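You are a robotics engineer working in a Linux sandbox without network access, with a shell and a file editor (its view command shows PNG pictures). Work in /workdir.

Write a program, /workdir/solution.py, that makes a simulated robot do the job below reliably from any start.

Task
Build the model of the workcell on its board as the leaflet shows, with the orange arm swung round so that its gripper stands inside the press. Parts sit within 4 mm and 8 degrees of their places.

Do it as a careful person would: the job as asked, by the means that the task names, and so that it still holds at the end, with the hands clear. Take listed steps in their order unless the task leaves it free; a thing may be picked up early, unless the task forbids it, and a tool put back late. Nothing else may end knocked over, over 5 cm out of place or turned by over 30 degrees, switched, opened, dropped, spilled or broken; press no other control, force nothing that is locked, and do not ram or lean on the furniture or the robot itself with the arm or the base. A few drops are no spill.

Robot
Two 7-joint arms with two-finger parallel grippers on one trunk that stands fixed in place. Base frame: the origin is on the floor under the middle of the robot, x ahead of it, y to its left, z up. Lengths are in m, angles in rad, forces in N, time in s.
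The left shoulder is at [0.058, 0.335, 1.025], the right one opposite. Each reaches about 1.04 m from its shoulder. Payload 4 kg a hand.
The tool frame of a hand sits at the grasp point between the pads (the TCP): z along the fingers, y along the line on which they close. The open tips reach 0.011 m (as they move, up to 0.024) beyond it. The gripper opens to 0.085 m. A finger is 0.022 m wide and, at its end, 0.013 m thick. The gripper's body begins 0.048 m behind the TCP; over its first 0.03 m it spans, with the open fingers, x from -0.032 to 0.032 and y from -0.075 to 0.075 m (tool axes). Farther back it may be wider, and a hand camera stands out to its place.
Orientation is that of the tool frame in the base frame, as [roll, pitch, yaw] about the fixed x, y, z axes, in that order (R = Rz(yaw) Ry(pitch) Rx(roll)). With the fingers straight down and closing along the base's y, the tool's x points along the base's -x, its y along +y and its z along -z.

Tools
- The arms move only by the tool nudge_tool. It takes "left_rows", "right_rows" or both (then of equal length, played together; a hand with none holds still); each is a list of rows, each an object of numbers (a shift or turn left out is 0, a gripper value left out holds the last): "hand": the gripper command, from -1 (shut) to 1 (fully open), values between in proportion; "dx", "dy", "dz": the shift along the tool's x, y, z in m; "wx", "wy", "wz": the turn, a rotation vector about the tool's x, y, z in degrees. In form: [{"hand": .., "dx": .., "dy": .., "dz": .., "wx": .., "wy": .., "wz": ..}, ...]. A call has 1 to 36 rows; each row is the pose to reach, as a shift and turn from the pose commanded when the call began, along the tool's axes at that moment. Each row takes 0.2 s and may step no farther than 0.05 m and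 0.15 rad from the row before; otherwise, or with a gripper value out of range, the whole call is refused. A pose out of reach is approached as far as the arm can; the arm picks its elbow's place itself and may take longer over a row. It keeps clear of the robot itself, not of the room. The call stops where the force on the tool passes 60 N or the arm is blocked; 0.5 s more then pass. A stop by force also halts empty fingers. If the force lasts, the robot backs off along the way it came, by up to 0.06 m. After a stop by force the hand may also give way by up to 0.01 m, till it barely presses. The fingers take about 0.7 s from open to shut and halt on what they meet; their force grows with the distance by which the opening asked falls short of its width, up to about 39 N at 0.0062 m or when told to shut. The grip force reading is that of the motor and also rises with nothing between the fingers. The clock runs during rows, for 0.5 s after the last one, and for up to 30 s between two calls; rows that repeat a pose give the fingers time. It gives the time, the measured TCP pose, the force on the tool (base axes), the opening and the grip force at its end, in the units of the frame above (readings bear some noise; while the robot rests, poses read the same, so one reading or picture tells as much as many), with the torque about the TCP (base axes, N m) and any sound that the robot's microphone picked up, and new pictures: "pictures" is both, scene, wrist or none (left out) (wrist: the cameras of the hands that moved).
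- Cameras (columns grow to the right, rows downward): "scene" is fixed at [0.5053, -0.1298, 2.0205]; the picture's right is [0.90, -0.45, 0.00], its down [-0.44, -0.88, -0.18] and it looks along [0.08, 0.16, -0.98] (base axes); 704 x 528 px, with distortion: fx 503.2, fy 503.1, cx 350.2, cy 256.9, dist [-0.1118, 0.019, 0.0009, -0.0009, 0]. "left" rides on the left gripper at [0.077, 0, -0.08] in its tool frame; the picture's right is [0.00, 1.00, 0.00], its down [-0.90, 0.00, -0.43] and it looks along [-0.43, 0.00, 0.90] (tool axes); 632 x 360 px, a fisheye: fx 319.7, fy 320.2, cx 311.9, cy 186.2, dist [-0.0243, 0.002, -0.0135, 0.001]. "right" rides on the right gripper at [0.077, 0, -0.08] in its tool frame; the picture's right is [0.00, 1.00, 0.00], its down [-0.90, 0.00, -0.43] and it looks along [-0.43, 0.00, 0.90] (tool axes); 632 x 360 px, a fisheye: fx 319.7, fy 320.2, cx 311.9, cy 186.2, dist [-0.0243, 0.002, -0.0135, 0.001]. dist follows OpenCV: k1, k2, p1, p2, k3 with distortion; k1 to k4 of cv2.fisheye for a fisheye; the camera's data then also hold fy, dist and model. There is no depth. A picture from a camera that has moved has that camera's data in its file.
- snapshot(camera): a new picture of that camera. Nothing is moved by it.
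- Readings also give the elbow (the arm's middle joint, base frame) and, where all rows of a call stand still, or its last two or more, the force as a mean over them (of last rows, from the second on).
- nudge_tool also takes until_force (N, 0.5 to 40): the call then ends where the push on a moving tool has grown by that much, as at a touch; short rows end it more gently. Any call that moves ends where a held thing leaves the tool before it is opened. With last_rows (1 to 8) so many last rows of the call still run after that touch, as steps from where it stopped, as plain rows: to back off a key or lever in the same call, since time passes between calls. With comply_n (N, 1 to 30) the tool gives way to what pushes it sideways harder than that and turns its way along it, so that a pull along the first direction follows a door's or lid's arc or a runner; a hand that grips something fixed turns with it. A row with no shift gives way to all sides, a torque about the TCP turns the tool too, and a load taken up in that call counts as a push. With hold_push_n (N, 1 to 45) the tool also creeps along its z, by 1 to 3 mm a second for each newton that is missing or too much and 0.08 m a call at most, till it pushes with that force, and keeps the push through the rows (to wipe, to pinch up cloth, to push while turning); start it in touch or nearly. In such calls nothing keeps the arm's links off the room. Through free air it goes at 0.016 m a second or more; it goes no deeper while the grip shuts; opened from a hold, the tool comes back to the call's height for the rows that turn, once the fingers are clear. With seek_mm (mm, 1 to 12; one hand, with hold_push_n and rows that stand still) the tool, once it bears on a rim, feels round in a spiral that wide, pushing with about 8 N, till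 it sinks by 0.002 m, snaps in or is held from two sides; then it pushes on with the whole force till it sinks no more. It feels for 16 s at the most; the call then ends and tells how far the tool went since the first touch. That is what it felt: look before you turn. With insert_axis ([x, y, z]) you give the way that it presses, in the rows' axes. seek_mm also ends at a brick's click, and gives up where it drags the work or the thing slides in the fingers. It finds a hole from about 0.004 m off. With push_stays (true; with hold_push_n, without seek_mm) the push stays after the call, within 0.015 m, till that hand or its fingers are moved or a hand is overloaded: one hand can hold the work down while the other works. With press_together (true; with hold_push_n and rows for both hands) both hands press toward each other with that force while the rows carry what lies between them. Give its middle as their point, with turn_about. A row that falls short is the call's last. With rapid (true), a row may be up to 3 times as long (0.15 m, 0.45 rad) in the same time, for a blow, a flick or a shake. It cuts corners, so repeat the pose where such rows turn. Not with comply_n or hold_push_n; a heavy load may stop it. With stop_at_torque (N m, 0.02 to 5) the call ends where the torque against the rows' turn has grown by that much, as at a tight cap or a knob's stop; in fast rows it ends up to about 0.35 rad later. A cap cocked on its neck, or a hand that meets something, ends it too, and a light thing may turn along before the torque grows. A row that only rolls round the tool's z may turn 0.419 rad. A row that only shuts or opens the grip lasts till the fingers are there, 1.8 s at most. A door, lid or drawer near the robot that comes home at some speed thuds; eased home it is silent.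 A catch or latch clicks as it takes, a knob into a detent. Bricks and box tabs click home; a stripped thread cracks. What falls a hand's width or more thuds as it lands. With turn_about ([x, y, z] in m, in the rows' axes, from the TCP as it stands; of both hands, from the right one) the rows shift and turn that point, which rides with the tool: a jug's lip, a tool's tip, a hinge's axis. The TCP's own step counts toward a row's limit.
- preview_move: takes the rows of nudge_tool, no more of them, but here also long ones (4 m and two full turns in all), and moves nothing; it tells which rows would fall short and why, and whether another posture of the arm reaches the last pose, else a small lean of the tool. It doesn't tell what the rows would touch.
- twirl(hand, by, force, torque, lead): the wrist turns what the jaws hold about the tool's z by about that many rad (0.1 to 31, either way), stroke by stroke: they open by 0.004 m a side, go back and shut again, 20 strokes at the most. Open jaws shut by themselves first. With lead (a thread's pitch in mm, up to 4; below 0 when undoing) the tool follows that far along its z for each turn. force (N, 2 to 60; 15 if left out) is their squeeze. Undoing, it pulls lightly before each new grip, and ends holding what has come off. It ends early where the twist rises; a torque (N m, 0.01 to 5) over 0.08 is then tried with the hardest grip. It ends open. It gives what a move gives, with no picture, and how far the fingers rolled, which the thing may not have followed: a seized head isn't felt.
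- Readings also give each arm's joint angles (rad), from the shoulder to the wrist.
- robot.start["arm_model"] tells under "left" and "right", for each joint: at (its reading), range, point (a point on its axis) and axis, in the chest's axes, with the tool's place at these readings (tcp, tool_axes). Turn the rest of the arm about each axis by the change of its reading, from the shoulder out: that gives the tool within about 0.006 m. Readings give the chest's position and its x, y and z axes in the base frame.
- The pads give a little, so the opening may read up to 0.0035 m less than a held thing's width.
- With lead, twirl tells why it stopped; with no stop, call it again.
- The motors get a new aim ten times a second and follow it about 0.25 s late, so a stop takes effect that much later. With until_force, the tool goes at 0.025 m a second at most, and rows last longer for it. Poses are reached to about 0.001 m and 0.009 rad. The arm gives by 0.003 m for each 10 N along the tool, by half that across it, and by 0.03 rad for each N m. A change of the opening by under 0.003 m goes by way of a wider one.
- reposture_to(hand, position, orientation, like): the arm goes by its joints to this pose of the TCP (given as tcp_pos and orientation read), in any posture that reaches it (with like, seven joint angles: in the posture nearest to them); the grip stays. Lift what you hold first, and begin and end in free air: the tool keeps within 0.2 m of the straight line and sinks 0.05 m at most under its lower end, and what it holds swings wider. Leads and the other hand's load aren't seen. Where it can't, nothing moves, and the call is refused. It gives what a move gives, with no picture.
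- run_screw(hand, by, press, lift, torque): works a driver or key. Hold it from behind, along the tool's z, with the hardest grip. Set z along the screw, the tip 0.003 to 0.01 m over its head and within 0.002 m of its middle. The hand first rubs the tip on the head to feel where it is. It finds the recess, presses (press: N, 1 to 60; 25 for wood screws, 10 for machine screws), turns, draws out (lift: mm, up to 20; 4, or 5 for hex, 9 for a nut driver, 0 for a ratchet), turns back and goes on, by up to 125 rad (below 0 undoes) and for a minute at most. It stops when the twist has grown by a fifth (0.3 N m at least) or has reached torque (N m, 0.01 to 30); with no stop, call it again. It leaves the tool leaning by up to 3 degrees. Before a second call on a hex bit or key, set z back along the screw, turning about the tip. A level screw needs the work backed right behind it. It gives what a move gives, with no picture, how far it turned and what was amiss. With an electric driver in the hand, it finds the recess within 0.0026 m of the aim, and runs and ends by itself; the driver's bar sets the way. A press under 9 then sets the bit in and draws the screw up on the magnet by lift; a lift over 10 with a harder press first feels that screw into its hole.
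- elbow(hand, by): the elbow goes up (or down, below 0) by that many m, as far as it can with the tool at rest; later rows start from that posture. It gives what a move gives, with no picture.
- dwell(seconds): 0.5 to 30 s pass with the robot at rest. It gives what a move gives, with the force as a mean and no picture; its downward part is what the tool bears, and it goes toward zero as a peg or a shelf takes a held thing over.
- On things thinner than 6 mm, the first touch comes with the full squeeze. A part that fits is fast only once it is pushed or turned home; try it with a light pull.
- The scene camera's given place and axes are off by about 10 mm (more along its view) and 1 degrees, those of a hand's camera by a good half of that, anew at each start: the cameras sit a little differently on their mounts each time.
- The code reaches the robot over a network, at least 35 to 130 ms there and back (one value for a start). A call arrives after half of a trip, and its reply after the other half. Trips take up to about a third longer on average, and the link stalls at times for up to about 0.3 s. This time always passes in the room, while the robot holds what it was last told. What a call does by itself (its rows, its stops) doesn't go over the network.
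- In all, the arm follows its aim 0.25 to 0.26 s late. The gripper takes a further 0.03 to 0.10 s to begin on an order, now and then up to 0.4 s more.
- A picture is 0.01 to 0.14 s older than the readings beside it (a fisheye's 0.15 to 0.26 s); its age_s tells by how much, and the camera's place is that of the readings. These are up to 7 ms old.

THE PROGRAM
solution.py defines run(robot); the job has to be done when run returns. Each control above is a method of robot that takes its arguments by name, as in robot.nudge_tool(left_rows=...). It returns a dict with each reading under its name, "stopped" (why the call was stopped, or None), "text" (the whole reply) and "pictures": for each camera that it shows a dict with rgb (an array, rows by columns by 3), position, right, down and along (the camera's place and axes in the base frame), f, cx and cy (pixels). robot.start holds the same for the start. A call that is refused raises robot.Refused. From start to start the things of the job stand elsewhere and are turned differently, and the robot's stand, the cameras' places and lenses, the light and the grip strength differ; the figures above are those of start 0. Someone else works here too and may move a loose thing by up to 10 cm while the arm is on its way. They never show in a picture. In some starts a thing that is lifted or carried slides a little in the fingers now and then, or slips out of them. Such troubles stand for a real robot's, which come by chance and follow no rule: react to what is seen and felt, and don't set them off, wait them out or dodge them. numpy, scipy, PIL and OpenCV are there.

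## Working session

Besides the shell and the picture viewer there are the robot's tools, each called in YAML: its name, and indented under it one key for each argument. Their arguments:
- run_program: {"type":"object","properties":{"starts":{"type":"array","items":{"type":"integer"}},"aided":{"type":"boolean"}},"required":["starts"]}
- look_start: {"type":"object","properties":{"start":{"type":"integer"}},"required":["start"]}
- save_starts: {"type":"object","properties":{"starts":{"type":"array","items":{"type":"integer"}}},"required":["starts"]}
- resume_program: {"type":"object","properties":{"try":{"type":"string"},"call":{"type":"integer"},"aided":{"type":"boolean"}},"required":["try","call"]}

Start 0 reads:
t: 0.0
left_tcp_pos: [0.4984, 0.2169, 1.0419]
left_orientation: [-3.14, 0.0, -3.142]
left_force: [0.2, -0.2, -0.6]
left_torque: [0.0, 0.01, -0.01]
left_finger_gap: 0.0849
left_grip_force: 0.0
left_joint angles: [-0.421, 0.614, -1.197, 1.41, 0.569, 1.494, 2.389]
left_elbow: [0.2728, 0.4353, 1.3696]
right_tcp_pos: [0.3091, -0.5733, 1.0635]
right_orientation: [-3.141, 0.0, 3.141]
right_force: [0.2, -1.0, -0.2]
right_torque: [0.03, 0.02, 0.0]
right_finger_gap: 0.085
right_grip_force: 0.0
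right_joint angles: [-0.691, 0.096, 0.094, 1.702, -0.009, 1.346, -2.353]
right_elbow: [0.0882, -0.36, 1.4406]
chest position: [-0.0008, 0.0, 1.0253]
chest axes: [[1.0, -0.0004, 0.0], [0.0004, 1.0, 0.0], [0.0, 0.0, 1.0]]
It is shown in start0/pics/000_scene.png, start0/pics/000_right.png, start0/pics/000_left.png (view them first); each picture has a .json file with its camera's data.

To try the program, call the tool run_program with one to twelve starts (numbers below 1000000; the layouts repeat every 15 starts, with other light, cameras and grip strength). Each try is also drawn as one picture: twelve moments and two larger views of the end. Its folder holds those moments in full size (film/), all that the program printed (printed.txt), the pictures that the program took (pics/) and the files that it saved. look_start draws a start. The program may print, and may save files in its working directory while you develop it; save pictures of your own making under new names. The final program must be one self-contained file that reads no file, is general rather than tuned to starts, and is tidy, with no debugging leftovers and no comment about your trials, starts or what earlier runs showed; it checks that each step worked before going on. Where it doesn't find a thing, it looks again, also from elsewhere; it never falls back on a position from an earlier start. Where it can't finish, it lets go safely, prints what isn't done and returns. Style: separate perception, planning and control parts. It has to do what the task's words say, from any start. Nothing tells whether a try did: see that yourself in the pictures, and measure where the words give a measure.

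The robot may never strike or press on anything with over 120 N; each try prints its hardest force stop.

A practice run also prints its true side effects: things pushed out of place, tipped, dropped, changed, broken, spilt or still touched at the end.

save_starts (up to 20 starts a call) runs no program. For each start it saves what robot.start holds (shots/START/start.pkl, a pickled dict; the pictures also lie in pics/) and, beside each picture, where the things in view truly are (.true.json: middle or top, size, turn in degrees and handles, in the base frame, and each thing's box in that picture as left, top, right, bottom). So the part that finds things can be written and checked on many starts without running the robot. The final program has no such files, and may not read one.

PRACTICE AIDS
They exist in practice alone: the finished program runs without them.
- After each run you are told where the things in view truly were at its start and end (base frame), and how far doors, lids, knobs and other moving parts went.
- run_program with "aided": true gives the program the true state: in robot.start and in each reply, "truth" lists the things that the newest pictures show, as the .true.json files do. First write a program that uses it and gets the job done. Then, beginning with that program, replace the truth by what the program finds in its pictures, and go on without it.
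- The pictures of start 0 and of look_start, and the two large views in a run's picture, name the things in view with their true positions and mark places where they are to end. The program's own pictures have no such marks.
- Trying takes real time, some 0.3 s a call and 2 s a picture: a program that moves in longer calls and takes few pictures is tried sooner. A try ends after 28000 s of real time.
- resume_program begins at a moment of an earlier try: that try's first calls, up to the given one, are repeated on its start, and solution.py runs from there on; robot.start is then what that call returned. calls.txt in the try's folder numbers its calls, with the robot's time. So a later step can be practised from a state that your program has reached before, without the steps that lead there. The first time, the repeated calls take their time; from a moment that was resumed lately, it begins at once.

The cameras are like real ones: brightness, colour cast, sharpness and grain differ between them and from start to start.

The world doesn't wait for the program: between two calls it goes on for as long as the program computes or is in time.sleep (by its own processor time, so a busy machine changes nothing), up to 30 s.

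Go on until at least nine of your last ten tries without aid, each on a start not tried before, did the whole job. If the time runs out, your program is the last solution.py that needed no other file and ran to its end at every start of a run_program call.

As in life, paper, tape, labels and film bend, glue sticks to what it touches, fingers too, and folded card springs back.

```bash
cd /workdir; ls -laR . | head -60; cat start0/pics/*.json; nproc; free -g; python3 -V
```

```text
.:
total 16
drwxr-xr-x  4 agent agent 4096 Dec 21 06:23 .
drwxr-xr-x 22 root  root  4096 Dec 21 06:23 ..
drwxr-xr-x  2 agent agent 4096 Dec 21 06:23 pics
drwxr-xr-x  3 agent agent 4096 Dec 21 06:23 start0

./pics:
total 8
drwxr-xr-x 2 agent agent 4096 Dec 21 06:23 .
drwxr-xr-x 4 agent agent 4096 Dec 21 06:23 ..

./start0:
total 12
drwxr-xr-x 3 agent agent 4096 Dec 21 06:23 .
drwxr-xr-x 4 agent agent 4096 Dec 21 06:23 ..
drwxr-xr-x 2 agent agent 4096 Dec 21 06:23 pics

./start0/pics:
total 1104
drwxr-xr-x 2 agent agent   4096 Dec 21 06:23 .
drwxr-xr-x 3 agent agent   4096 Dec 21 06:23 ..
-rw-r--r-- 1 agent agent    270 Jan  1  1970 000_left.json
-rw-r--r-- 1 agent agent 295396 Jan  1  1970 000_left.png
-rw-r--r-- 1 agent agent    270 Jan  1  1970 000_right.json
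-rw-r--r-- 1 agent agent 302687 Jan  1  1970 000_right.png
-rw-r--r-- 1 agent agent    275 Jan  1  1970 000_scene.json
-rw-r--r-- 1 agent agent 504164 Jan  1  1970 000_scene.png
{"position": [0.4219, 0.2167, 1.1222], "right": [-0.0006, 1.0, -0.001], "down": [0.9032, 0.001, 0.4293], "along": [0.4293, -0.0006, -0.9032], "f": 319.7, "cx": 311.9, "cy": 186.2, "fy": 320.2, "dist": [-0.0243, 0.002, -0.0135, 0.001], "model": "fisheye", "age_s": 0.188}{"position": [0.232, -0.5733, 1.1437], "right": [0.0002, 1.0, 0.0003], "down": [0.9033, -0.0004, 0.4291], "along": [0.4291, 0.0002, -0.9033], "f": 319.7, "cx": 311.9, "cy": 186.2, "fy": 320.2, "dist": [-0.0243, 0.002, -0.0135, 0.001], "model": "fisheye", "age_s": 0.237}{"position": [0.5053, -0.1298, 2.0205], "right": [0.8955, -0.445, 0.0], "down": [-0.4375, -0.8803, -0.1834], "along": [0.0816, 0.1642, -0.983], "f": 503.2, "cx": 350.2, "cy": 256.9, "fy": 503.1, "dist": [-0.1118, 0.019, 0.0009, -0.0009, 0], "model": "radial", "age_s": 0.096}2
               total        used        free      shared  buff/cache   available
Mem:               3           0           3           0           0           3
Swap:              0           0           0
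Python 3.13.15
```

View /workdir/start0/pics/000_scene.png

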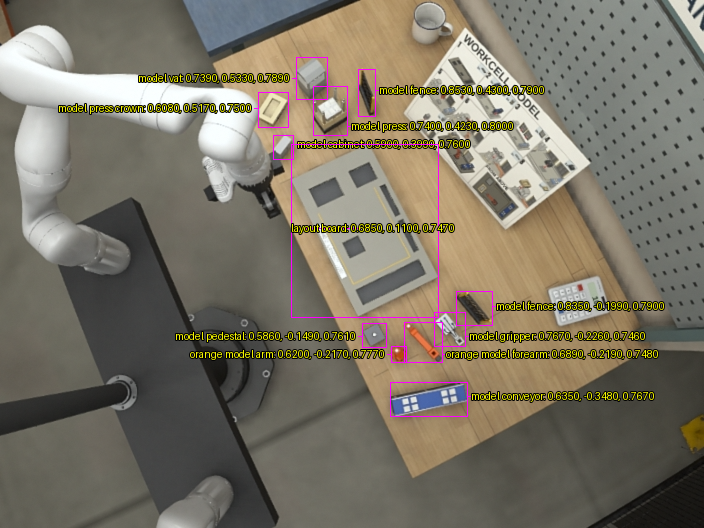

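View /workdir/start0/pics/000_left.png

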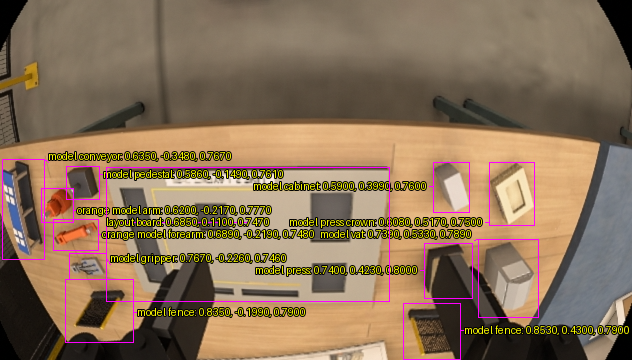

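View /workdir/start0/pics/000_right.png

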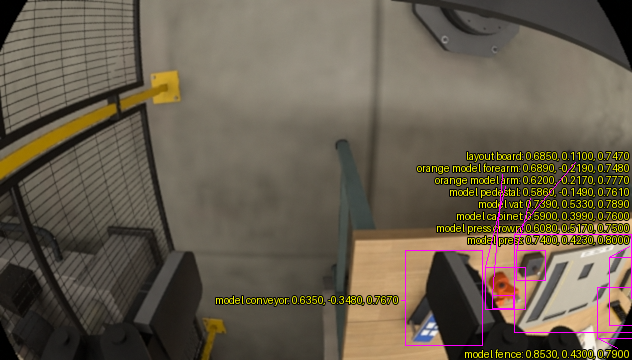

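save_starts:
  starts: [0,1,2,3,4,5,6,7,8,9,10,11,12,13,14]

```text
shots/0: start.pkl, pics/000_scene.true.json, pics/000_right.true.json, pics/000_left.true.json
shots/1: start.pkl, pics/000_scene.true.json, pics/000_right.true.json, pics/000_left.true.json
shots/2: start.pkl, pics/000_scene.true.json, pics/000_right.true.json, pics/000_left.true.json
shots/3: start.pkl, pics/000_scene.true.json, pics/000_right.true.json, pics/000_left.true.json
shots/4: start.pkl, pics/000_scene.true.json, pics/000_right.true.json, pics/000_left.true.json
shots/5: start.pkl, pics/000_scene.true.json, pics/000_right.true.json, pics/000_left.true.json
shots/6: start.pkl, pics/000_scene.true.json, pics/000_right.true.json, pics/000_left.true.json
shots/7: start.pkl, pics/000_scene.true.json, pics/000_right.true.json, pics/000_left.true.json
shots/8: start.pkl, pics/000_scene.true.json, pics/000_right.true.json, pics/000_left.true.json
shots/9: start.pkl, pics/000_scene.true.json, pics/000_right.true.json, pics/000_left.true.json
shots/10: start.pkl, pics/000_scene.true.json, pics/000_right.true.json, pics/000_left.true.json
shots/11: start.pkl, pics/000_scene.true.json, pics/000_right.true.json, pics/000_left.true.json
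shots/12: start.pkl, pics/000_scene.true.json, pics/000_right.true.json, pics/000_left.true.json
shots/13: start.pkl, pics/000_scene.true.json, pics/000_right.true.json, pics/000_left.true.json
shots/14: start.pkl, pics/000_scene.true.json, pics/000_right.true.json, pics/000_left.true.json
```

look_start:
  start: 1

```text
t: 0.0
left_tcp_pos: [0.5085, 0.1886, 1.0461]
left_orientation: [-3.141, -0.001, -3.141]
left_force: [-0.2, 0.4, 0.4]
left_torque: [-0.02, 0.01, 0.0]
left_finger_gap: 0.0851
left_grip_force: 0.1
left_joint angles: [-0.094, 0.469, -0.642, 1.344, 0.278, 1.417, 2.604]
left_elbow: [0.2451, 0.3514, 1.4026]
right_tcp_pos: [0.4923, -0.2297, 0.983]
right_orientation: [-3.142, 0.001, 3.141]
right_force: [-0.1, 0.1, -0.7]
right_torque: [0.01, -0.01, 0.02]
right_finger_gap: 0.0853
right_grip_force: 0.0
right_joint angles: [-0.41, 0.581, -1.028, 1.573, 0.513, 1.281, 2.443]
right_elbow: [0.2626, -0.4275, 1.3828]
chest position: [-0.0004, 0.0, 1.0249]
chest axes: [[1.0, -0.0004, 0.0], [0.0004, 1.0, 0.0], [0.0, 0.0, 1.0]]
pictures: runs/002_start1/pics/000_scene.png, runs/002_start1/pics/000_right.png, runs/002_start1/pics/000_left.png
```

```bash
cd /workdir; ls -R shots/0 runs; cat shots/0/pics/000_scene.true.json; python3 -c "
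import pickle
d=pickle.load(open('shots/0/start.pkl','rb'))
for k,v in d.items():
    if k=='pictures':
        for c,p in v.items(): print(c,{a:(b if a!='rgb' else b.shape) for a,b in p.items()})
    else: print(k,repr(v))
"; pip list 2>/dev/null
```

```text
runs:
002_start1

runs/002_start1:
pics

runs/002_start1/pics:
000_left.json
000_left.png
000_right.json
000_right.png
000_scene.json
000_scene.png

shots/0:
pics
start.pkl

shots/0/pics:
000_left.json
000_left.png
000_left.true.json
000_right.json
000_right.png
000_right.true.json
000_scene.json
000_scene.png
000_scene.true.json
{"time_s": 0.0, "things": [{"name": "model press", "centre": [0.74, 0.423, 0.8], "size": [0.054, 0.076, 0.121], "yaw": -82.0, "tilt": 0, "foot_top_z": [0.74, 0.861], "box": [313, 86, 347, 135]}, {"name": "model press crown", "centre": [0.608, 0.517, 0.75], "size": [0.054, 0.08, 0.02], "yaw": -55.0, "tilt": 0, "foot_top_z": [0.74, 0.76], "box": [258, 92, 288, 127]}, {"name": "model cabinet", "centre": [0.59, 0.399, 0.76], "size": [0.024, 0.052, 0.04], "yaw": -61.0, "tilt": 0, "foot_top_z": [0.74, 0.78], "box": [273, 135, 293, 159]}, {"name": "model vat", "centre": [0.739, 0.533, 0.789], "size": [0.05, 0.06, 0.098], "yaw": -76.0, "tilt": 0, "foot_top_z": [0.74, 0.838], "box": [296, 57, 327, 99]}, {"name": "model conveyor", "centre": [0.635, -0.348, 0.767], "size": [0.042, 0.181, 0.054], "yaw": -105.0, "tilt": 0, "foot_top_z": [0.74, 0.794], "box": [390, 382, 467, 416]}, {"name": "model fence", "centre": [0.853, 0.43, 0.79], "size": [0.09, 0.014, 0.1], "yaw": -97.0, "tilt": 0, "foot_top_z": [0.74, 0.84], "box": [358, 69, 375, 116]}, {"name": "model fence", "centre": [0.835, -0.199, 0.79], "size": [0.09, 0.014, 0.1], "yaw": -78.0, "tilt": 0, "foot_top_z": [0.74, 0.84], "box": [456, 291, 492, 325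]}, {"name": "model pedestal", "centre": [0.586, -0.149, 0.761], "size": [0.044, 0.044, 0.043], "yaw": -88.0, "tilt": 0, "foot_top_z": [0.74, 0.783], "box": [362, 323, 386, 347]}, {"name": "orange model arm", "centre": [0.62, -0.217, 0.777], "size": [0.043, 0.038, 0.075], "yaw": -68.0, "tilt": 0, "foot_top_z": [0.74, 0.815], "box": [391, 346, 406, 362]}, {"name": "orange model forearm", "centre": [0.689, -0.219, 0.748], "size": [0.126, 0.02, 0.017], "yaw": -74.0, "tilt": 0, "foot_top_z": [0.74, 0.757], "box": [404, 322, 442, 362]}, {"name": "model gripper", "centre": [0.767, -0.226, 0.746], "size": [0.086, 0.036, 0.013], "yaw": -79.0, "tilt": 0, "foot_top_z": [0.74, 0.753], "box": [434, 312, 465, 346]}, {"name": "layout board", "centre": [0.685, 0.11, 0.747], "size": [0.4, 0.23, 0.014], "yaw": -90.0, "tilt": 0, "foot_top_z": [0.74, 0.754], "box": [291, 144, 438, 317]}]}stopped None
text 't: 0.0\nleft_tcp_pos: [0.4984, 0.2169, 1.0419]\nleft_orientation: [-3.14, 0.0, -3.142]\nleft_force: [0.2, -0.2, -0.6]\nleft_torque: [0.0, 0.01, -0.01]\nleft_finger_gap: 0.0849\nleft_grip_force: 0.0\nleft_joint angles: [-0.421, 0.614, -1.197, 1.41, 0.569, 1.494, 2.389]\nleft_elbow: [0.2728, 0.4353, 1.3696]\nright_tcp_pos: [0.3091, -0.5733, 1.0635]\nright_orientation: [-3.141, 0.0, 3.141]\nright_force: [0.2, -1.0, -0.2]\nright_torque: [0.03, 0.02, 0.0]\nright_finger_gap: 0.085\nright_grip_force: 0.0\nright_joint angles: [-0.691, 0.096, 0.094, 1.702, -0.009, 1.346, -2.353]\nright_elbow: [0.0882, -0.36, 1.4406]\nchest position: [-0.0008, 0.0, 1.0253]\nchest axes: [[1.0, -0.0004, 0.0], [0.0004, 1.0, 0.0], [0.0, 0.0, 1.0]]'
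t 0.0
left_tcp_pos [0.4984, 0.2169, 1.0419]
left_orientation [-3.14, 0.0, -3.142]
left_force [0.2, -0.2, -0.6]
left_torque [0.0, 0.01, -0.01]
left_finger_gap 0.0849
left_grip_force 0.0
left_joint angles [-0.421, 0.614, -1.197, 1.41, 0.569, 1.494, 2.389]
left_elbow [0.2728, 0.4353, 1.3696]
right_tcp_pos [0.3091, -0.5733, 1.0635]
right_orientation [-3.141, 0.0, 3.141]
right_force [0.2, -1.0, -0.2]
right_torque [0.03, 0.02, 0.0]
right_finger_gap 0.085
right_grip_force 0.0
right_joint angles [-0.691, 0.096, 0.094, 1.702, -0.009, 1.346, -2.353]
right_elbow [0.0882, -0.36, 1.4406]
chest position [-0.0008, 0.0, 1.0253]
chest axes [[1.0, -0.0004, 0.0], [0.0004, 1.0, 0.0], [0.0, 0.0, 1.0]]
scene {'position': array([ 0.5053, -0.1298,  2.0205]), 'right': array([ 0.8955, -0.445 ,  0.    ]), 'down': array([-0.4375, -0.8803, -0.1834]), 'along': array([ 0.0816,  0.1642, -0.983 ]), 'f': 503.2, 'cx': 350.2, 'cy': 256.9, 'fy': 503.1, 'dist': array([-0.1118,  0.019 ,  0.0009, -0.0009,  0.    ]), 'model': 'radial', 'age_s': 0.096, 'rgb': (528, 704, 3)}
right {'position': array([ 0.232 , -0.5733,  1.1437]), 'right': array([2.e-04, 1.e+00, 3.e-04]), 'down': array([ 9.033e-01, -4.000e-04,  4.291e-01]), 'along': array([ 4.291e-01,  2.000e-04, -9.033e-01]), 'f': 319.7, 'cx': 311.9, 'cy': 186.2, 'fy': 320.2, 'dist': array([-0.0243,  0.002 , -0.0135,  0.001 ]), 'model': 'fisheye', 'age_s': 0.237, 'rgb': (360, 632, 3)}
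left {'position': array([0.4219, 0.2167, 1.1222]), 'right': array([-6.e-04,  1.e+00, -1.e-03]), 'down': array([0.9032, 0.001 , 0.4293]), 'along': array([ 4.293e-01, -6.000e-04, -9.032e-01]), 'f': 319.7, 'cx': 311.9, 'cy': 186.2, 'fy': 320.2, 'dist': array([-0.0243,  0.002 , -0.0135,  0.001 ]), 'model': 'fisheye', 'age_s': 0.188, 'rgb': (360, 632, 3)}
```

View /workdir/runs/002_start1/pics/000_scene.png

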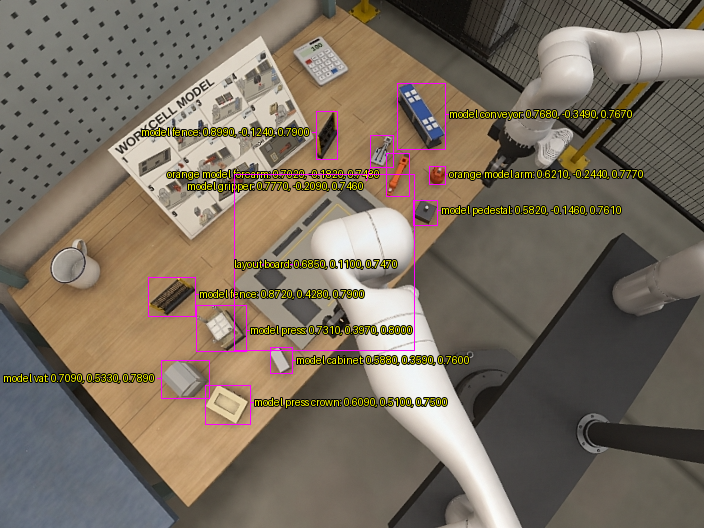

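```bash
cd /workdir; mkdir -p v; python3 -c "
from PIL import Image
ims=[Image.open(f'shots/{s}/pics/000_scene.png') for s in range(15)]
W=Image.new('RGB',(704*3,528*2))
for k in range(3):
    W=Image.new('RGB',(704*3,528*2))
    for i,im in enumerate(ims[k*6:k*6+6]): W.paste(im,(i%3*704,i//3*528))
    W.save(f'v/scenes{k}.png')
"
```

```text
(no output)
```

View /workdir/v/scenes0.png

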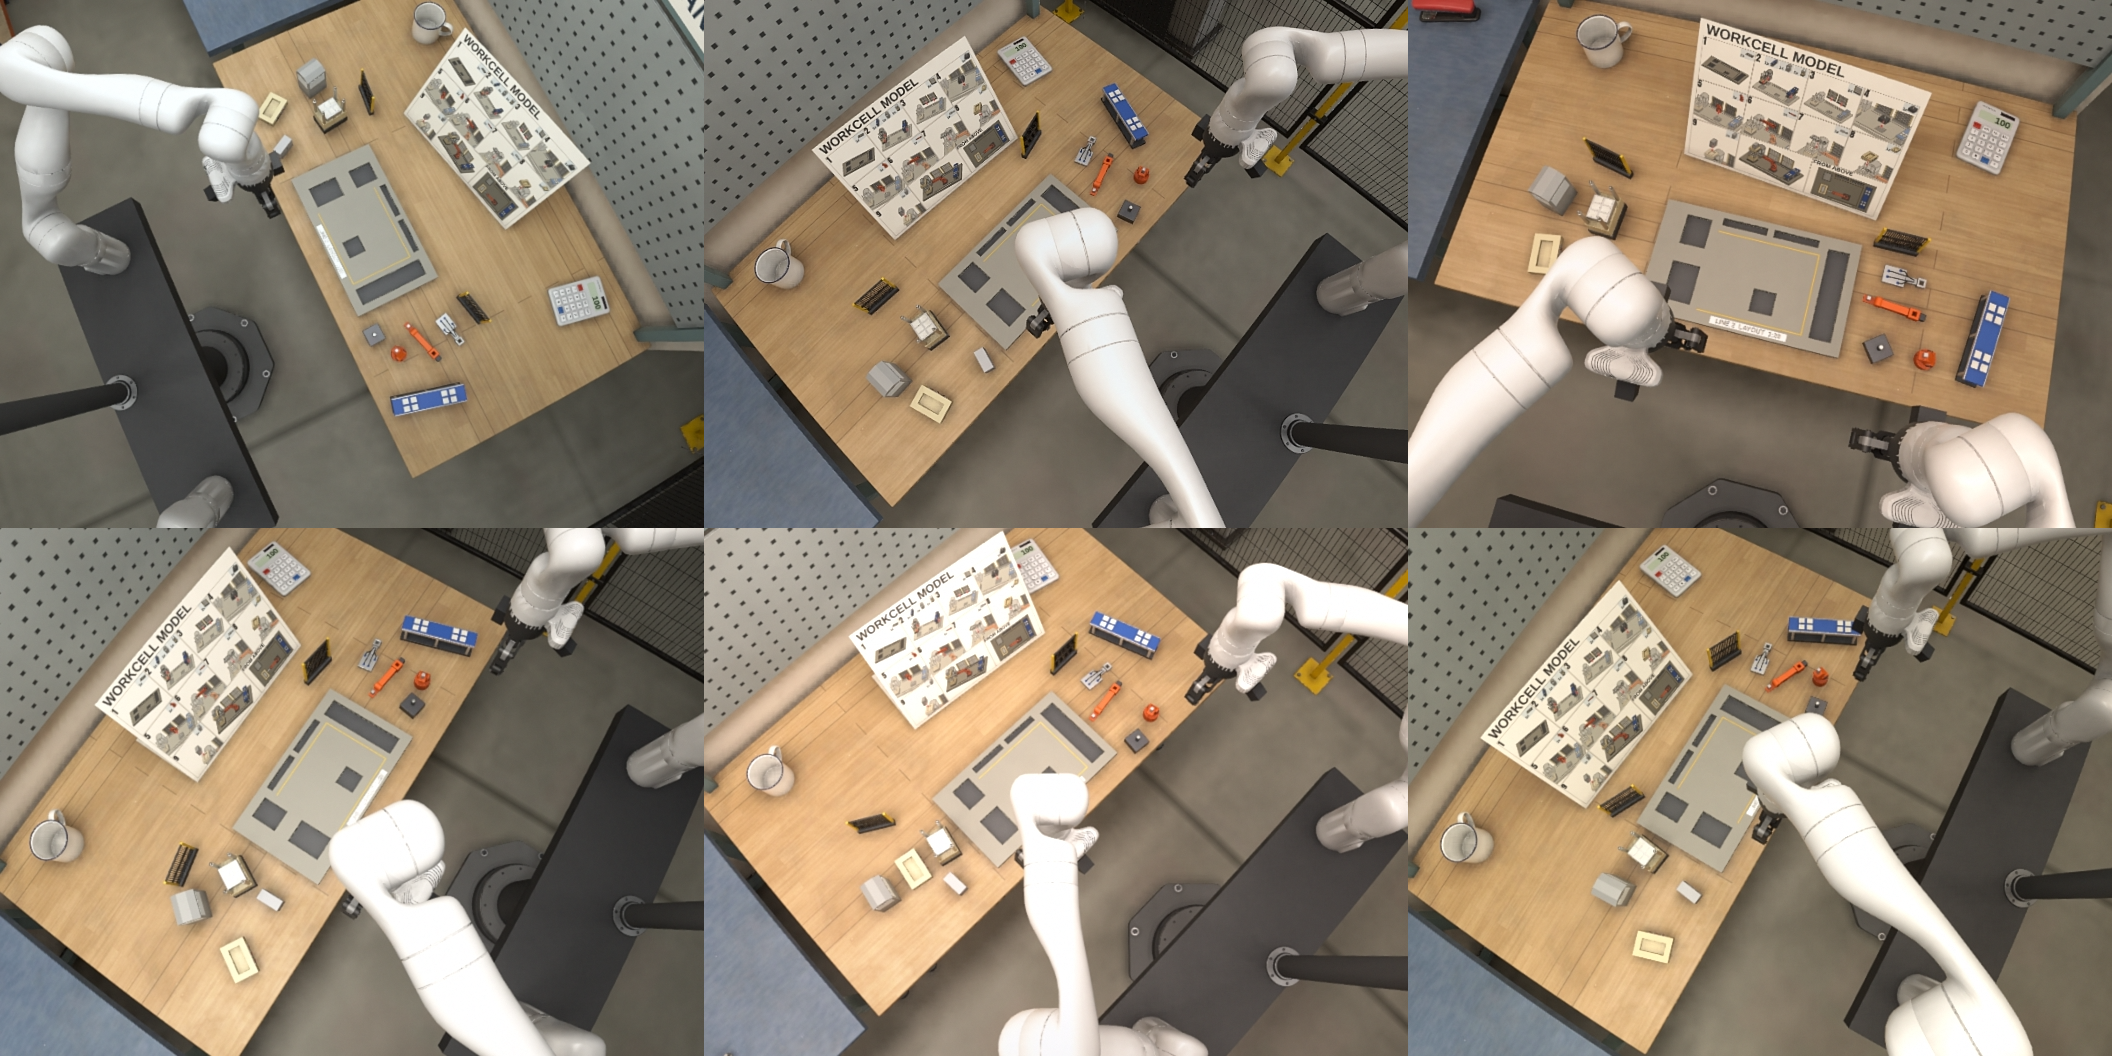

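View /workdir/v/scenes1.png

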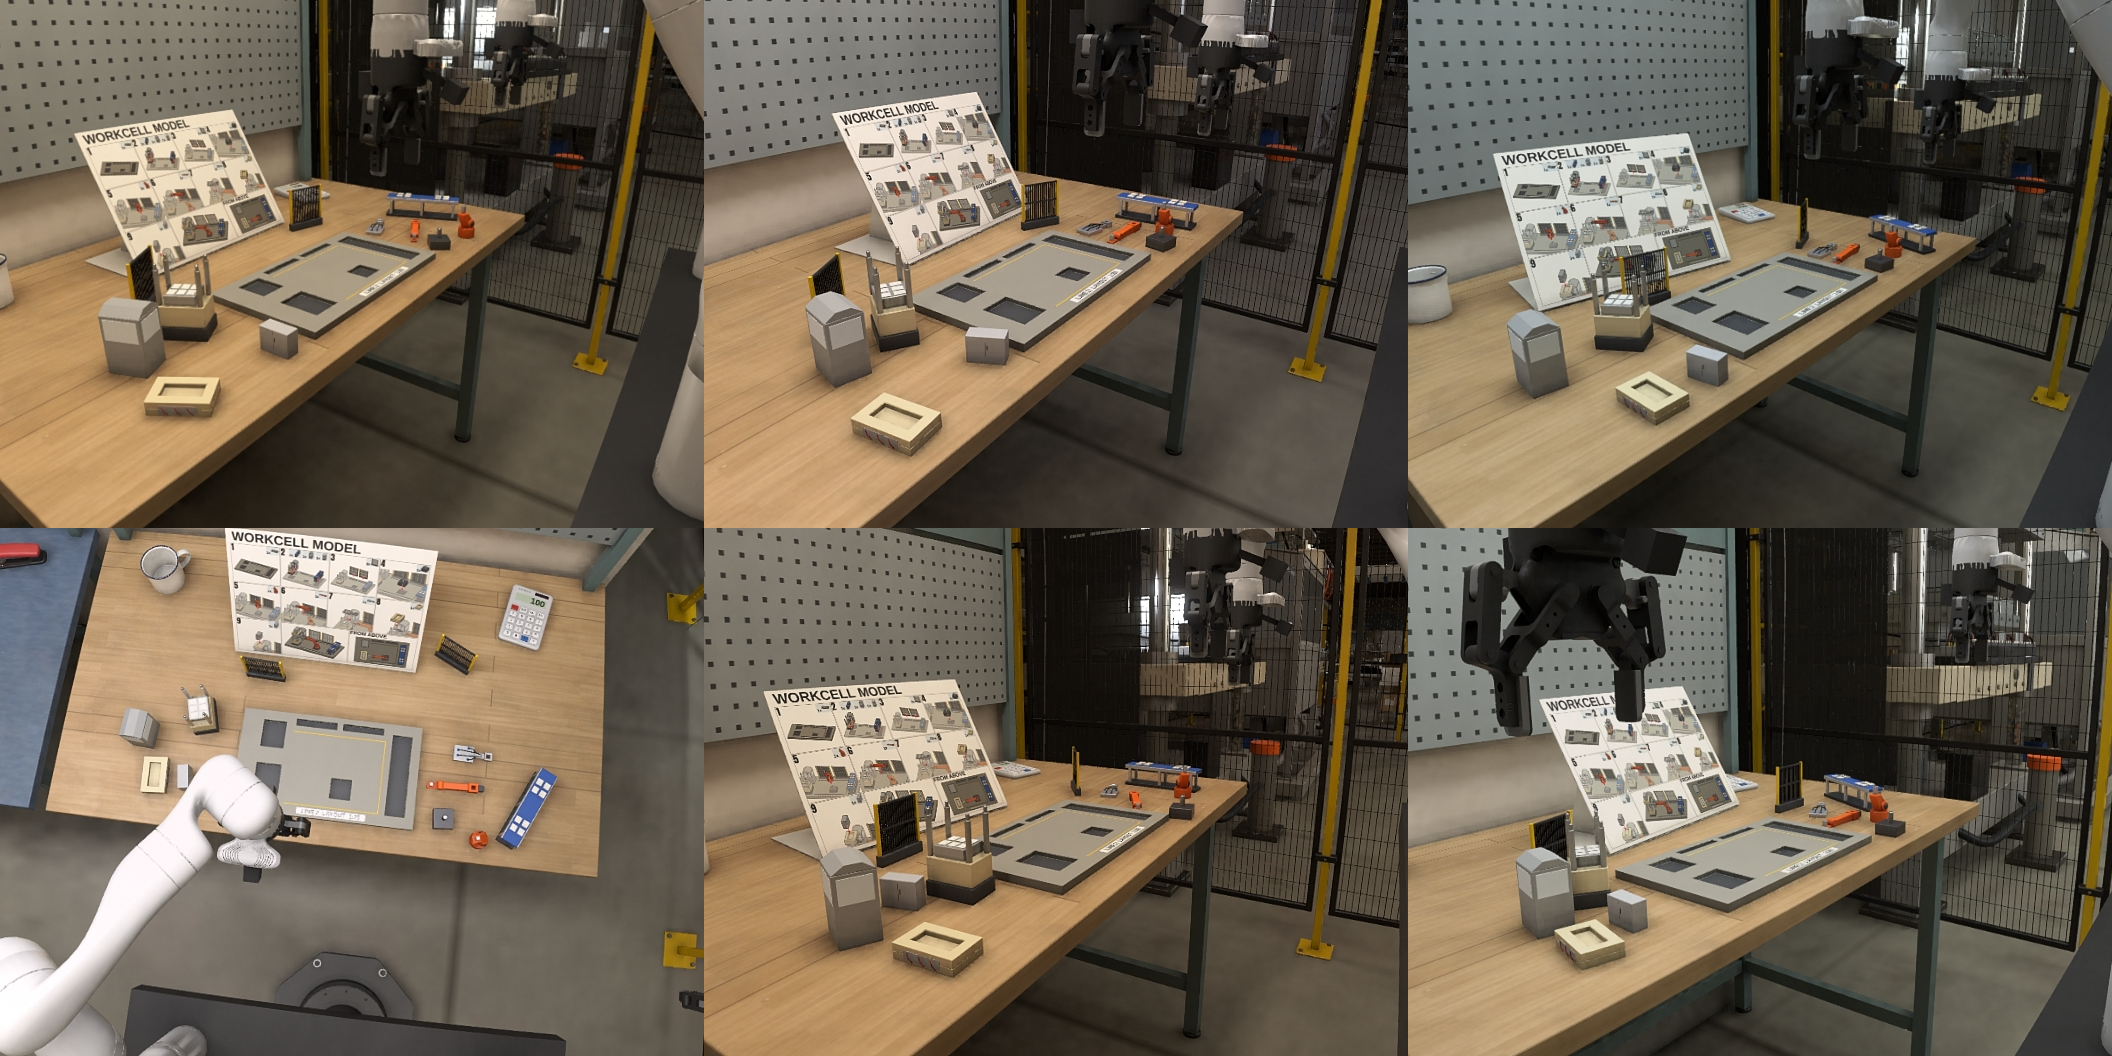

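```bash
cd /workdir; python3 -c "
import importlib
for m in ['matplotlib','numba','torch','skimage','sklearn','mujoco','trimesh','shapely']:
    try: importlib.import_module(m); print(m,'ok')
    except Exception as e: print(m,'no')
"; which gcc cc
```

```text
matplotlib no
numba no
torch no
skimage no
sklearn no
mujoco ok
trimesh no
shapely nowhich: no gcc in (/usr/local/sbin:/usr/local/bin:/usr/sbin:/usr/bin:/sbin:/bin)
which: no cc in (/usr/local/sbin:/usr/local/bin:/usr/sbin:/usr/bin:/sbin:/bin)
```

```bash
cd /workdir; mkdir -p dev; cat > dev/cam.py <<'E'
import numpy as np, cv2, json, pickle
from PIL import Image
class Cam:
    def __init__(s,p):
        s.p=np.array(p['position'],float)
        R=np.array([p['right'],p['down'],p['along']],float).T
        u,_,vt=np.linalg.svd(R); s.R=u@vt
        s.K=np.array([[p['f'],0,p['cx']],[0,p.get('fy',p['f']),p['cy']],[0,0,1.]])
        s.d=np.array(p.get('dist',[0]*5),float); s.fish=p.get('model')=='fisheye'
        s.rgb=p.get('rgb')
    def proj(s,P):
        P=np.asarray(P,float); sh=P.shape[:-1]; q=(P.reshape(-1,3)-s.p)@s.R
        if s.fish:
            r=np.hypot(q[:,0],q[:,1])+1e-12; th=np.arctan2(r,q[:,2]); t2=th*th; k=s.d
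            td=th*(1+t2*(k[0]+t2*(k[1]+t2*(k[2]+t2*k[3]))))
            x=q[:,0]*td/r; y=q[:,1]*td/r
        else:
            a=q[:,0]/q[:,2]; b=q[:,1]/q[:,2]; r2=a*a+b*b; k=s.d
            g=1+r2*(k[0]+r2*(k[1]+r2*k[4]))
            x=a*g+2*k[2]*a*b+k[3]*(r2+2*a*a); y=b*g+k[2]*(r2+2*b*b)+2*k[3]*a*b
        return np.stack([s.K[0,0]*x+s.K[0,2],s.K[1,1]*y+s.K[1,2]],-1).reshape(sh+(2,))
    def ray(s,uv):
        uv=np.asarray(uv,float).reshape(-1,1,2)
        n=cv2.fisheye.undistortPoints(uv,s.K,s.d) if s.fish else cv2.undistortPoints(uv,s.K,s.d)
        n=n.reshape(-1,2); d=np.c_[n,np.ones(len(n))]@s.R.T
        return d/np.linalg.norm(d,axis=1)[:,None]
    def onz(s,uv,z):
        d=s.ray(uv); return s.p+d*((z-s.p[2])/d[:,2])[:,None]
    def plane(s,o,ex,ey,w,h,res,interp=cv2.INTER_CUBIC):
        xs=(np.arange(int(w/res))+.5)*res; ys=(np.arange(int(h/res))+.5)*res
        P=np.asarray(o)+xs[None,:,None]*np.asarray(ex)+ys[:,None,None]*np.asarray(ey)
        uv=s.proj(P).astype(np.float32)
        return cv2.remap(s.rgb,uv[...,0],uv[...,1],interp)
def load(path):
    p=json.load(open(path[:-4]+'.json')); p['rgb']=np.array(Image.open(path).convert('RGB')); return Cam(p)
def tri(cams,uvs):
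    A=np.zeros((3,3)); b=np.zeros(3)
    for c,uv in zip(cams,uvs):
        d=c.ray(uv)[0]; M=np.eye(3)-np.outer(d,d); A+=M; b+=M@c.p
    return np.linalg.solve(A,b)
E
cd dev; python3 -c "
from cam import *
c=load('../shots/2/pics/000_scene.png')
print(c.onz([[469,220],[277,154]],0.745))
for z in (0.9,0.95,1.0): print(c.onz([[294,19],[522,93]],z))
c=load('../shots/0/pics/000_scene.png')
print(c.onz([[506,228],[405,111]],0.745))
for z in (0.9,0.95,1.0): print(c.onz([[468,28],[590,163]],z))
"
```

```text
[[ 0.8625946  -0.08772623  0.745     ]
 [ 0.90157407  0.32195173  0.745     ]]
[[ 1.11775856  0.3354545   0.9       ]
 [ 1.07223368 -0.11600152  0.9       ]]
[[ 1.08198484  0.32011234  0.95      ]
 [ 1.03885474 -0.10759534  0.95      ]]
[[ 1.04621111  0.30477017  1.        ]
 [ 1.0054758  -0.09918916  1.        ]]
[[ 1.01393589 -0.03010813  0.745     ]
 [ 0.92909736  0.38289597  0.745     ]]
[[1.13461487 0.45759319 0.9       ]
 [1.22254814 0.00621531 0.9       ]]
[[1.10653299e+00 4.31381984e-01 9.50000000e-01]
 [1.19054242e+00 1.45905217e-04 9.50000000e-01]]
[[ 1.07845111  0.40517077  1.        ]
 [ 1.1585367  -0.0059235   1.        ]]
```

```bash
cd /workdir; cat > dev/base.py <<'E'
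import numpy as np, cv2, pickle
from scipy.spatial.transform import Rotation as Rot

def down(yaw=0.0, pitch=0.0):
    """tool pointing down; yaw about z (deg), pitch>0 leans the fingertips away from the camera side"""
    R0=np.diag([-1.,1,-1])
    return Rot.from_euler('z',yaw,degrees=True).as_matrix()@Rot.from_euler('y',-pitch,degrees=True).as_matrix()@R0

class Arm:
    def __init__(s,robot,side):
        s.robot=robot; s.side=side; s.take(robot.start)
    def take(s,r):
        s.r=r
        s.p=np.array(r[s.side+'_tcp_pos']); s.R=Rot.from_euler('xyz',r[s.side+'_orientation']).as_matrix()
        s.gap=r[s.side+'_finger_gap']; s.f=np.array(r[s.side+'_force']); s.q=r[s.side+'_joint angles']
        return r
    def rows(s,p,R,step=0.045,turn=0.14,hand=None):
        d=s.R.T@(np.asarray(p)-s.p); w=Rot.from_matrix(s.R.T@R).as_rotvec()
        n=max(1,int(np.ceil(max(np.linalg.norm(d)/step,np.linalg.norm(w)/turn))))
        out=[]
        for i in range(1,n+1):
            a=d*i/n; b=np.degrees(w)*i/n
            row=dict(dx=a[0],dy=a[1],dz=a[2],wx=b[0],wy=b[1],wz=b[2])
            row={k:float(v) for k,v in row.items()}
            if hand is not None: row['hand']=float(hand)
            out.append(row)
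        return out
    def go(s,p,R=None,step=0.045,turn=0.14,hand=None,**kw):
        R=s.R if R is None else R
        while True:
            rows=s.rows(p,R,step,turn,hand)
            r=s.take(s.robot.nudge_tool(**{s.side+'_rows':rows[:36]},**kw))
            if len(rows)<=36 or r['stopped']: return r
    def grip(s,gap,**kw):
        h=float(np.clip(gap/0.085*2-1,-1,1))
        return s.take(s.robot.nudge_tool(**{s.side+'_rows':[dict(hand=h)]},**kw))
    def snap(s):
        return s.robot.snapshot(camera=s.side)['pictures'][s.side]
    def camgo(s,cp,R,**kw):
        return s.go(np.asarray(cp)-R@np.array([0.077,0,-0.08]),R,**kw)
E
cat dev/base.py > solution.py; cat >> solution.py <<'E'

def run(robot):
    print(robot.start.keys())
    print(robot.start.get('arm_model'))
    L=Arm(robot,'left'); Rr=Arm(robot,'right')
    Rr.go([0.4,-0.4,1.1])
    BL=np.array([0.9016,0.322,0.745]); BR=np.array([0.8626,-0.0877,0.745])
    ex=(BR-BL)/np.linalg.norm(BR-BL)
    back=np.cross([0,0,1],ex)
    up=back*0.6+np.array([0,0,0.8])
    n=np.cross(ex,up); print(n)
    yaw=np.degrees(np.arctan2(back[1],back[0]))
    R=down(yaw,27)
    for v,us in ((0.225,(0.05,0.155,0.26,0.365)),(0.14,(0.365,0.26,0.155,0.05)),(0.07,(0.05,0.19,0.33))):
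        for u in us:
            c=BL+ex*u+up*(v)+n*0.16
            r=L.camgo(c,R,until_force=10) if False else L.camgo(c,R)
            print(r['text'])
            L.snap()
    print(robot.snapshot(camera='scene').keys())
    L.go([0.6,0.3,1.05],down())
E
```

```text
(no output)
```

run_program:
  starts: [2]
  aided: true

```text
start 2: the program ran to its end; ended at 26 s after 25 calls; force stops 0; side effects: none; picture: runs/003_start2/film.png
truly, at the start (base frame, m): model press middle [0.731, 0.419, 0.8], turned -93.0 degrees; model press crown middle [0.628, 0.518, 0.75], turned -82.0 degrees; model cabinet middle [0.57, 0.387, 0.76], turned -105.0 degrees; model vat middle [0.75, 0.532, 0.789], turned -104.0 degrees; model conveyor middle [0.669, -0.353, 0.767], turned -98.0 degrees; model fence middle [0.843, 0.444, 0.79], turned -103.0 degrees; model fence middle [0.813, -0.158, 0.79], turned -90.0 degrees; model pedestal middle [0.605, -0.16, 0.761], turned -55.0 degrees; orange model arm middle [0.606, -0.25, 0.777], turned -88.0 degrees; orange model forearm middle [0.692, -0.177, 0.748], turned -96.0 degrees; model gripper middle [0.755, -0.186, 0.746], turned -92.0 degrees; layout board middle [0.685, 0.11, 0.747], turned -90.0 degrees
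truly, at the end (base frame, m): model press middle [0.731, 0.419, 0.8], turned -93.0 degrees; model press crown middle [0.628, 0.518, 0.75], turned -82.0 degrees; model cabinet middle [0.57, 0.387, 0.76], turned -105.0 degrees; model vat middle [0.75, 0.532, 0.789], turned -104.0 degrees; model conveyor middle [0.669, -0.353, 0.767], turned -98.0 degrees; model fence middle [0.843, 0.444, 0.79], turned -103.0 degrees; model fence middle [0.813, -0.158, 0.79], turned -90.0 degrees; model pedestal middle [0.605, -0.16, 0.761], turned -55.0 degrees; orange model arm middle [0.606, -0.25, 0.777], turned -88.0 degrees; orange model forearm middle [0.692, -0.177, 0.748], turned -96.0 degrees; model gripper middle [0.755, -0.186, 0.746], turned -92.0 degrees; layout board middle [0.685, 0.11, 0.747], turned -90.0 degrees
2, 0.2676, 0.8594]
left_orientation: [-3.14, 0.471, 3.041]
left_force: [0.3, 0.4, -1.2]
left_torque: [-0.03, -0.02, 0.05]
left_finger_gap: 0.0852
left_grip_force: 0.0
left_joint angles: [-0.012, 1.337, -0.707, 0.284, 0.717, 1.115, 3.063]
left_elbow: [0.469, 0.343, 1.1272]
right_tcp_pos: [0.4034, -0.3997, 1.0994]
right_orientation: [-3.141, 0.0, 3.142]
right_force: [0.4, -0.2, -0.3]
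right_torque: [0.01, -0.03, -0.03]
right_finger_gap: 0.0852
right_grip_force: 0.0
right_joint angles: [-1.185, 0.264, -1.25, 1.567, 0.25, 1.491, 3.068]
right_elbow: [0.0905, -0.4309, 1.4318]
left joints allow a turn about the tool's z of: [0.0, -6.109]
chest position: [-0.0, 0.0017, 1.0253]
chest axes: [[1.0, 0.0001, 0.0], [-0.0001, 1.0, 0.0], [0.0, 0.0, 1.0]]
t: 21.1
left_tcp_pos: [0.9013, 0.1345, 0.8604]
left_orientation: [3.139, 0.473, 3.049]
left_force: [0.4, 1.3, 0.4]
left_torque: [-0.12, 0.07, -0.09]
left_finger_gap: 0.0852
left_grip_force: 0.0
left_joint angles: [0.229, 1.391, -0.634, 0.108, 0.724, 1.203, 2.925]
left_elbow: [0.4609, 0.2462, 1.1041]
right_tcp_pos: [0.4033, -0.3996, 1.0994]
right_orientation: [-3.141, 0.0, 3.142]
right_force: [0.2, 0.8, 0.3]
right_torque: [0.0, -0.02, -0.01]
right_finger_gap: 0.0852
right_grip_force: 0.1
right_joint angles: [-1.185, 0.264, -1.25, 1.567, 0.251, 1.491, 3.068]
right_elbow: [0.0905, -0.4309, 1.4318]
left joints allow a turn about the tool's z of: [0.0, -5.934]
chest position: [-0.0, 0.0018, 1.0253]
chest axes: [[1.0, -0.0001, 0.0], [0.0001, 1.0, -0.0001], [0.0, 0.0001, 1.0]]
t: 22.2
left_tcp_pos: [0.8987, 0.1094, 0.8616]
left_orientation: [-3.138, 0.478, 3.047]
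left_force: [1.0, 0.2, 0.1]
left_torque: [-0.05, 0.01, -0.03]
left_finger_gap: 0.0852
left_grip_force: 0.1
left_joint angles: [0.279, 1.414, -0.627, 0.042, 0.721, 1.227, 2.92]
left_elbow: [0.4607, 0.2222, 1.0957]
left hand out of reach, approached as far as the arm can: row 1 (row 1: joint 4 at its end (1 is at the shoulder); short by 0.013 m and 0.0 rad)
right_tcp_pos: [0.4032, -0.4, 1.0994]
right_orientation: [-3.141, 0.0, 3.142]
right_force: [0.0, -0.1, 0.0]
right_torque: [-0.02, 0.0, 0.05]
right_finger_gap: 0.0852
right_grip_force: 0.1
right_joint angles: [-1.187, 0.264, -1.25, 1.567, 0.25, 1.491, 3.068]
right_elbow: [0.0905, -0.4309, 1.4318]
left joints allow a turn about the tool's z of: [0.175, -5.934]
chest position: [-0.0, 0.0017, 1.0253]
chest axes: [[1.0, 0.0, 0.0], [0.0, 1.0, 0.0], [0.0, 0.0, 1.0]]
dict_keys(['stopped', 'text', 'taken', 'truth', 'pictures'])
```

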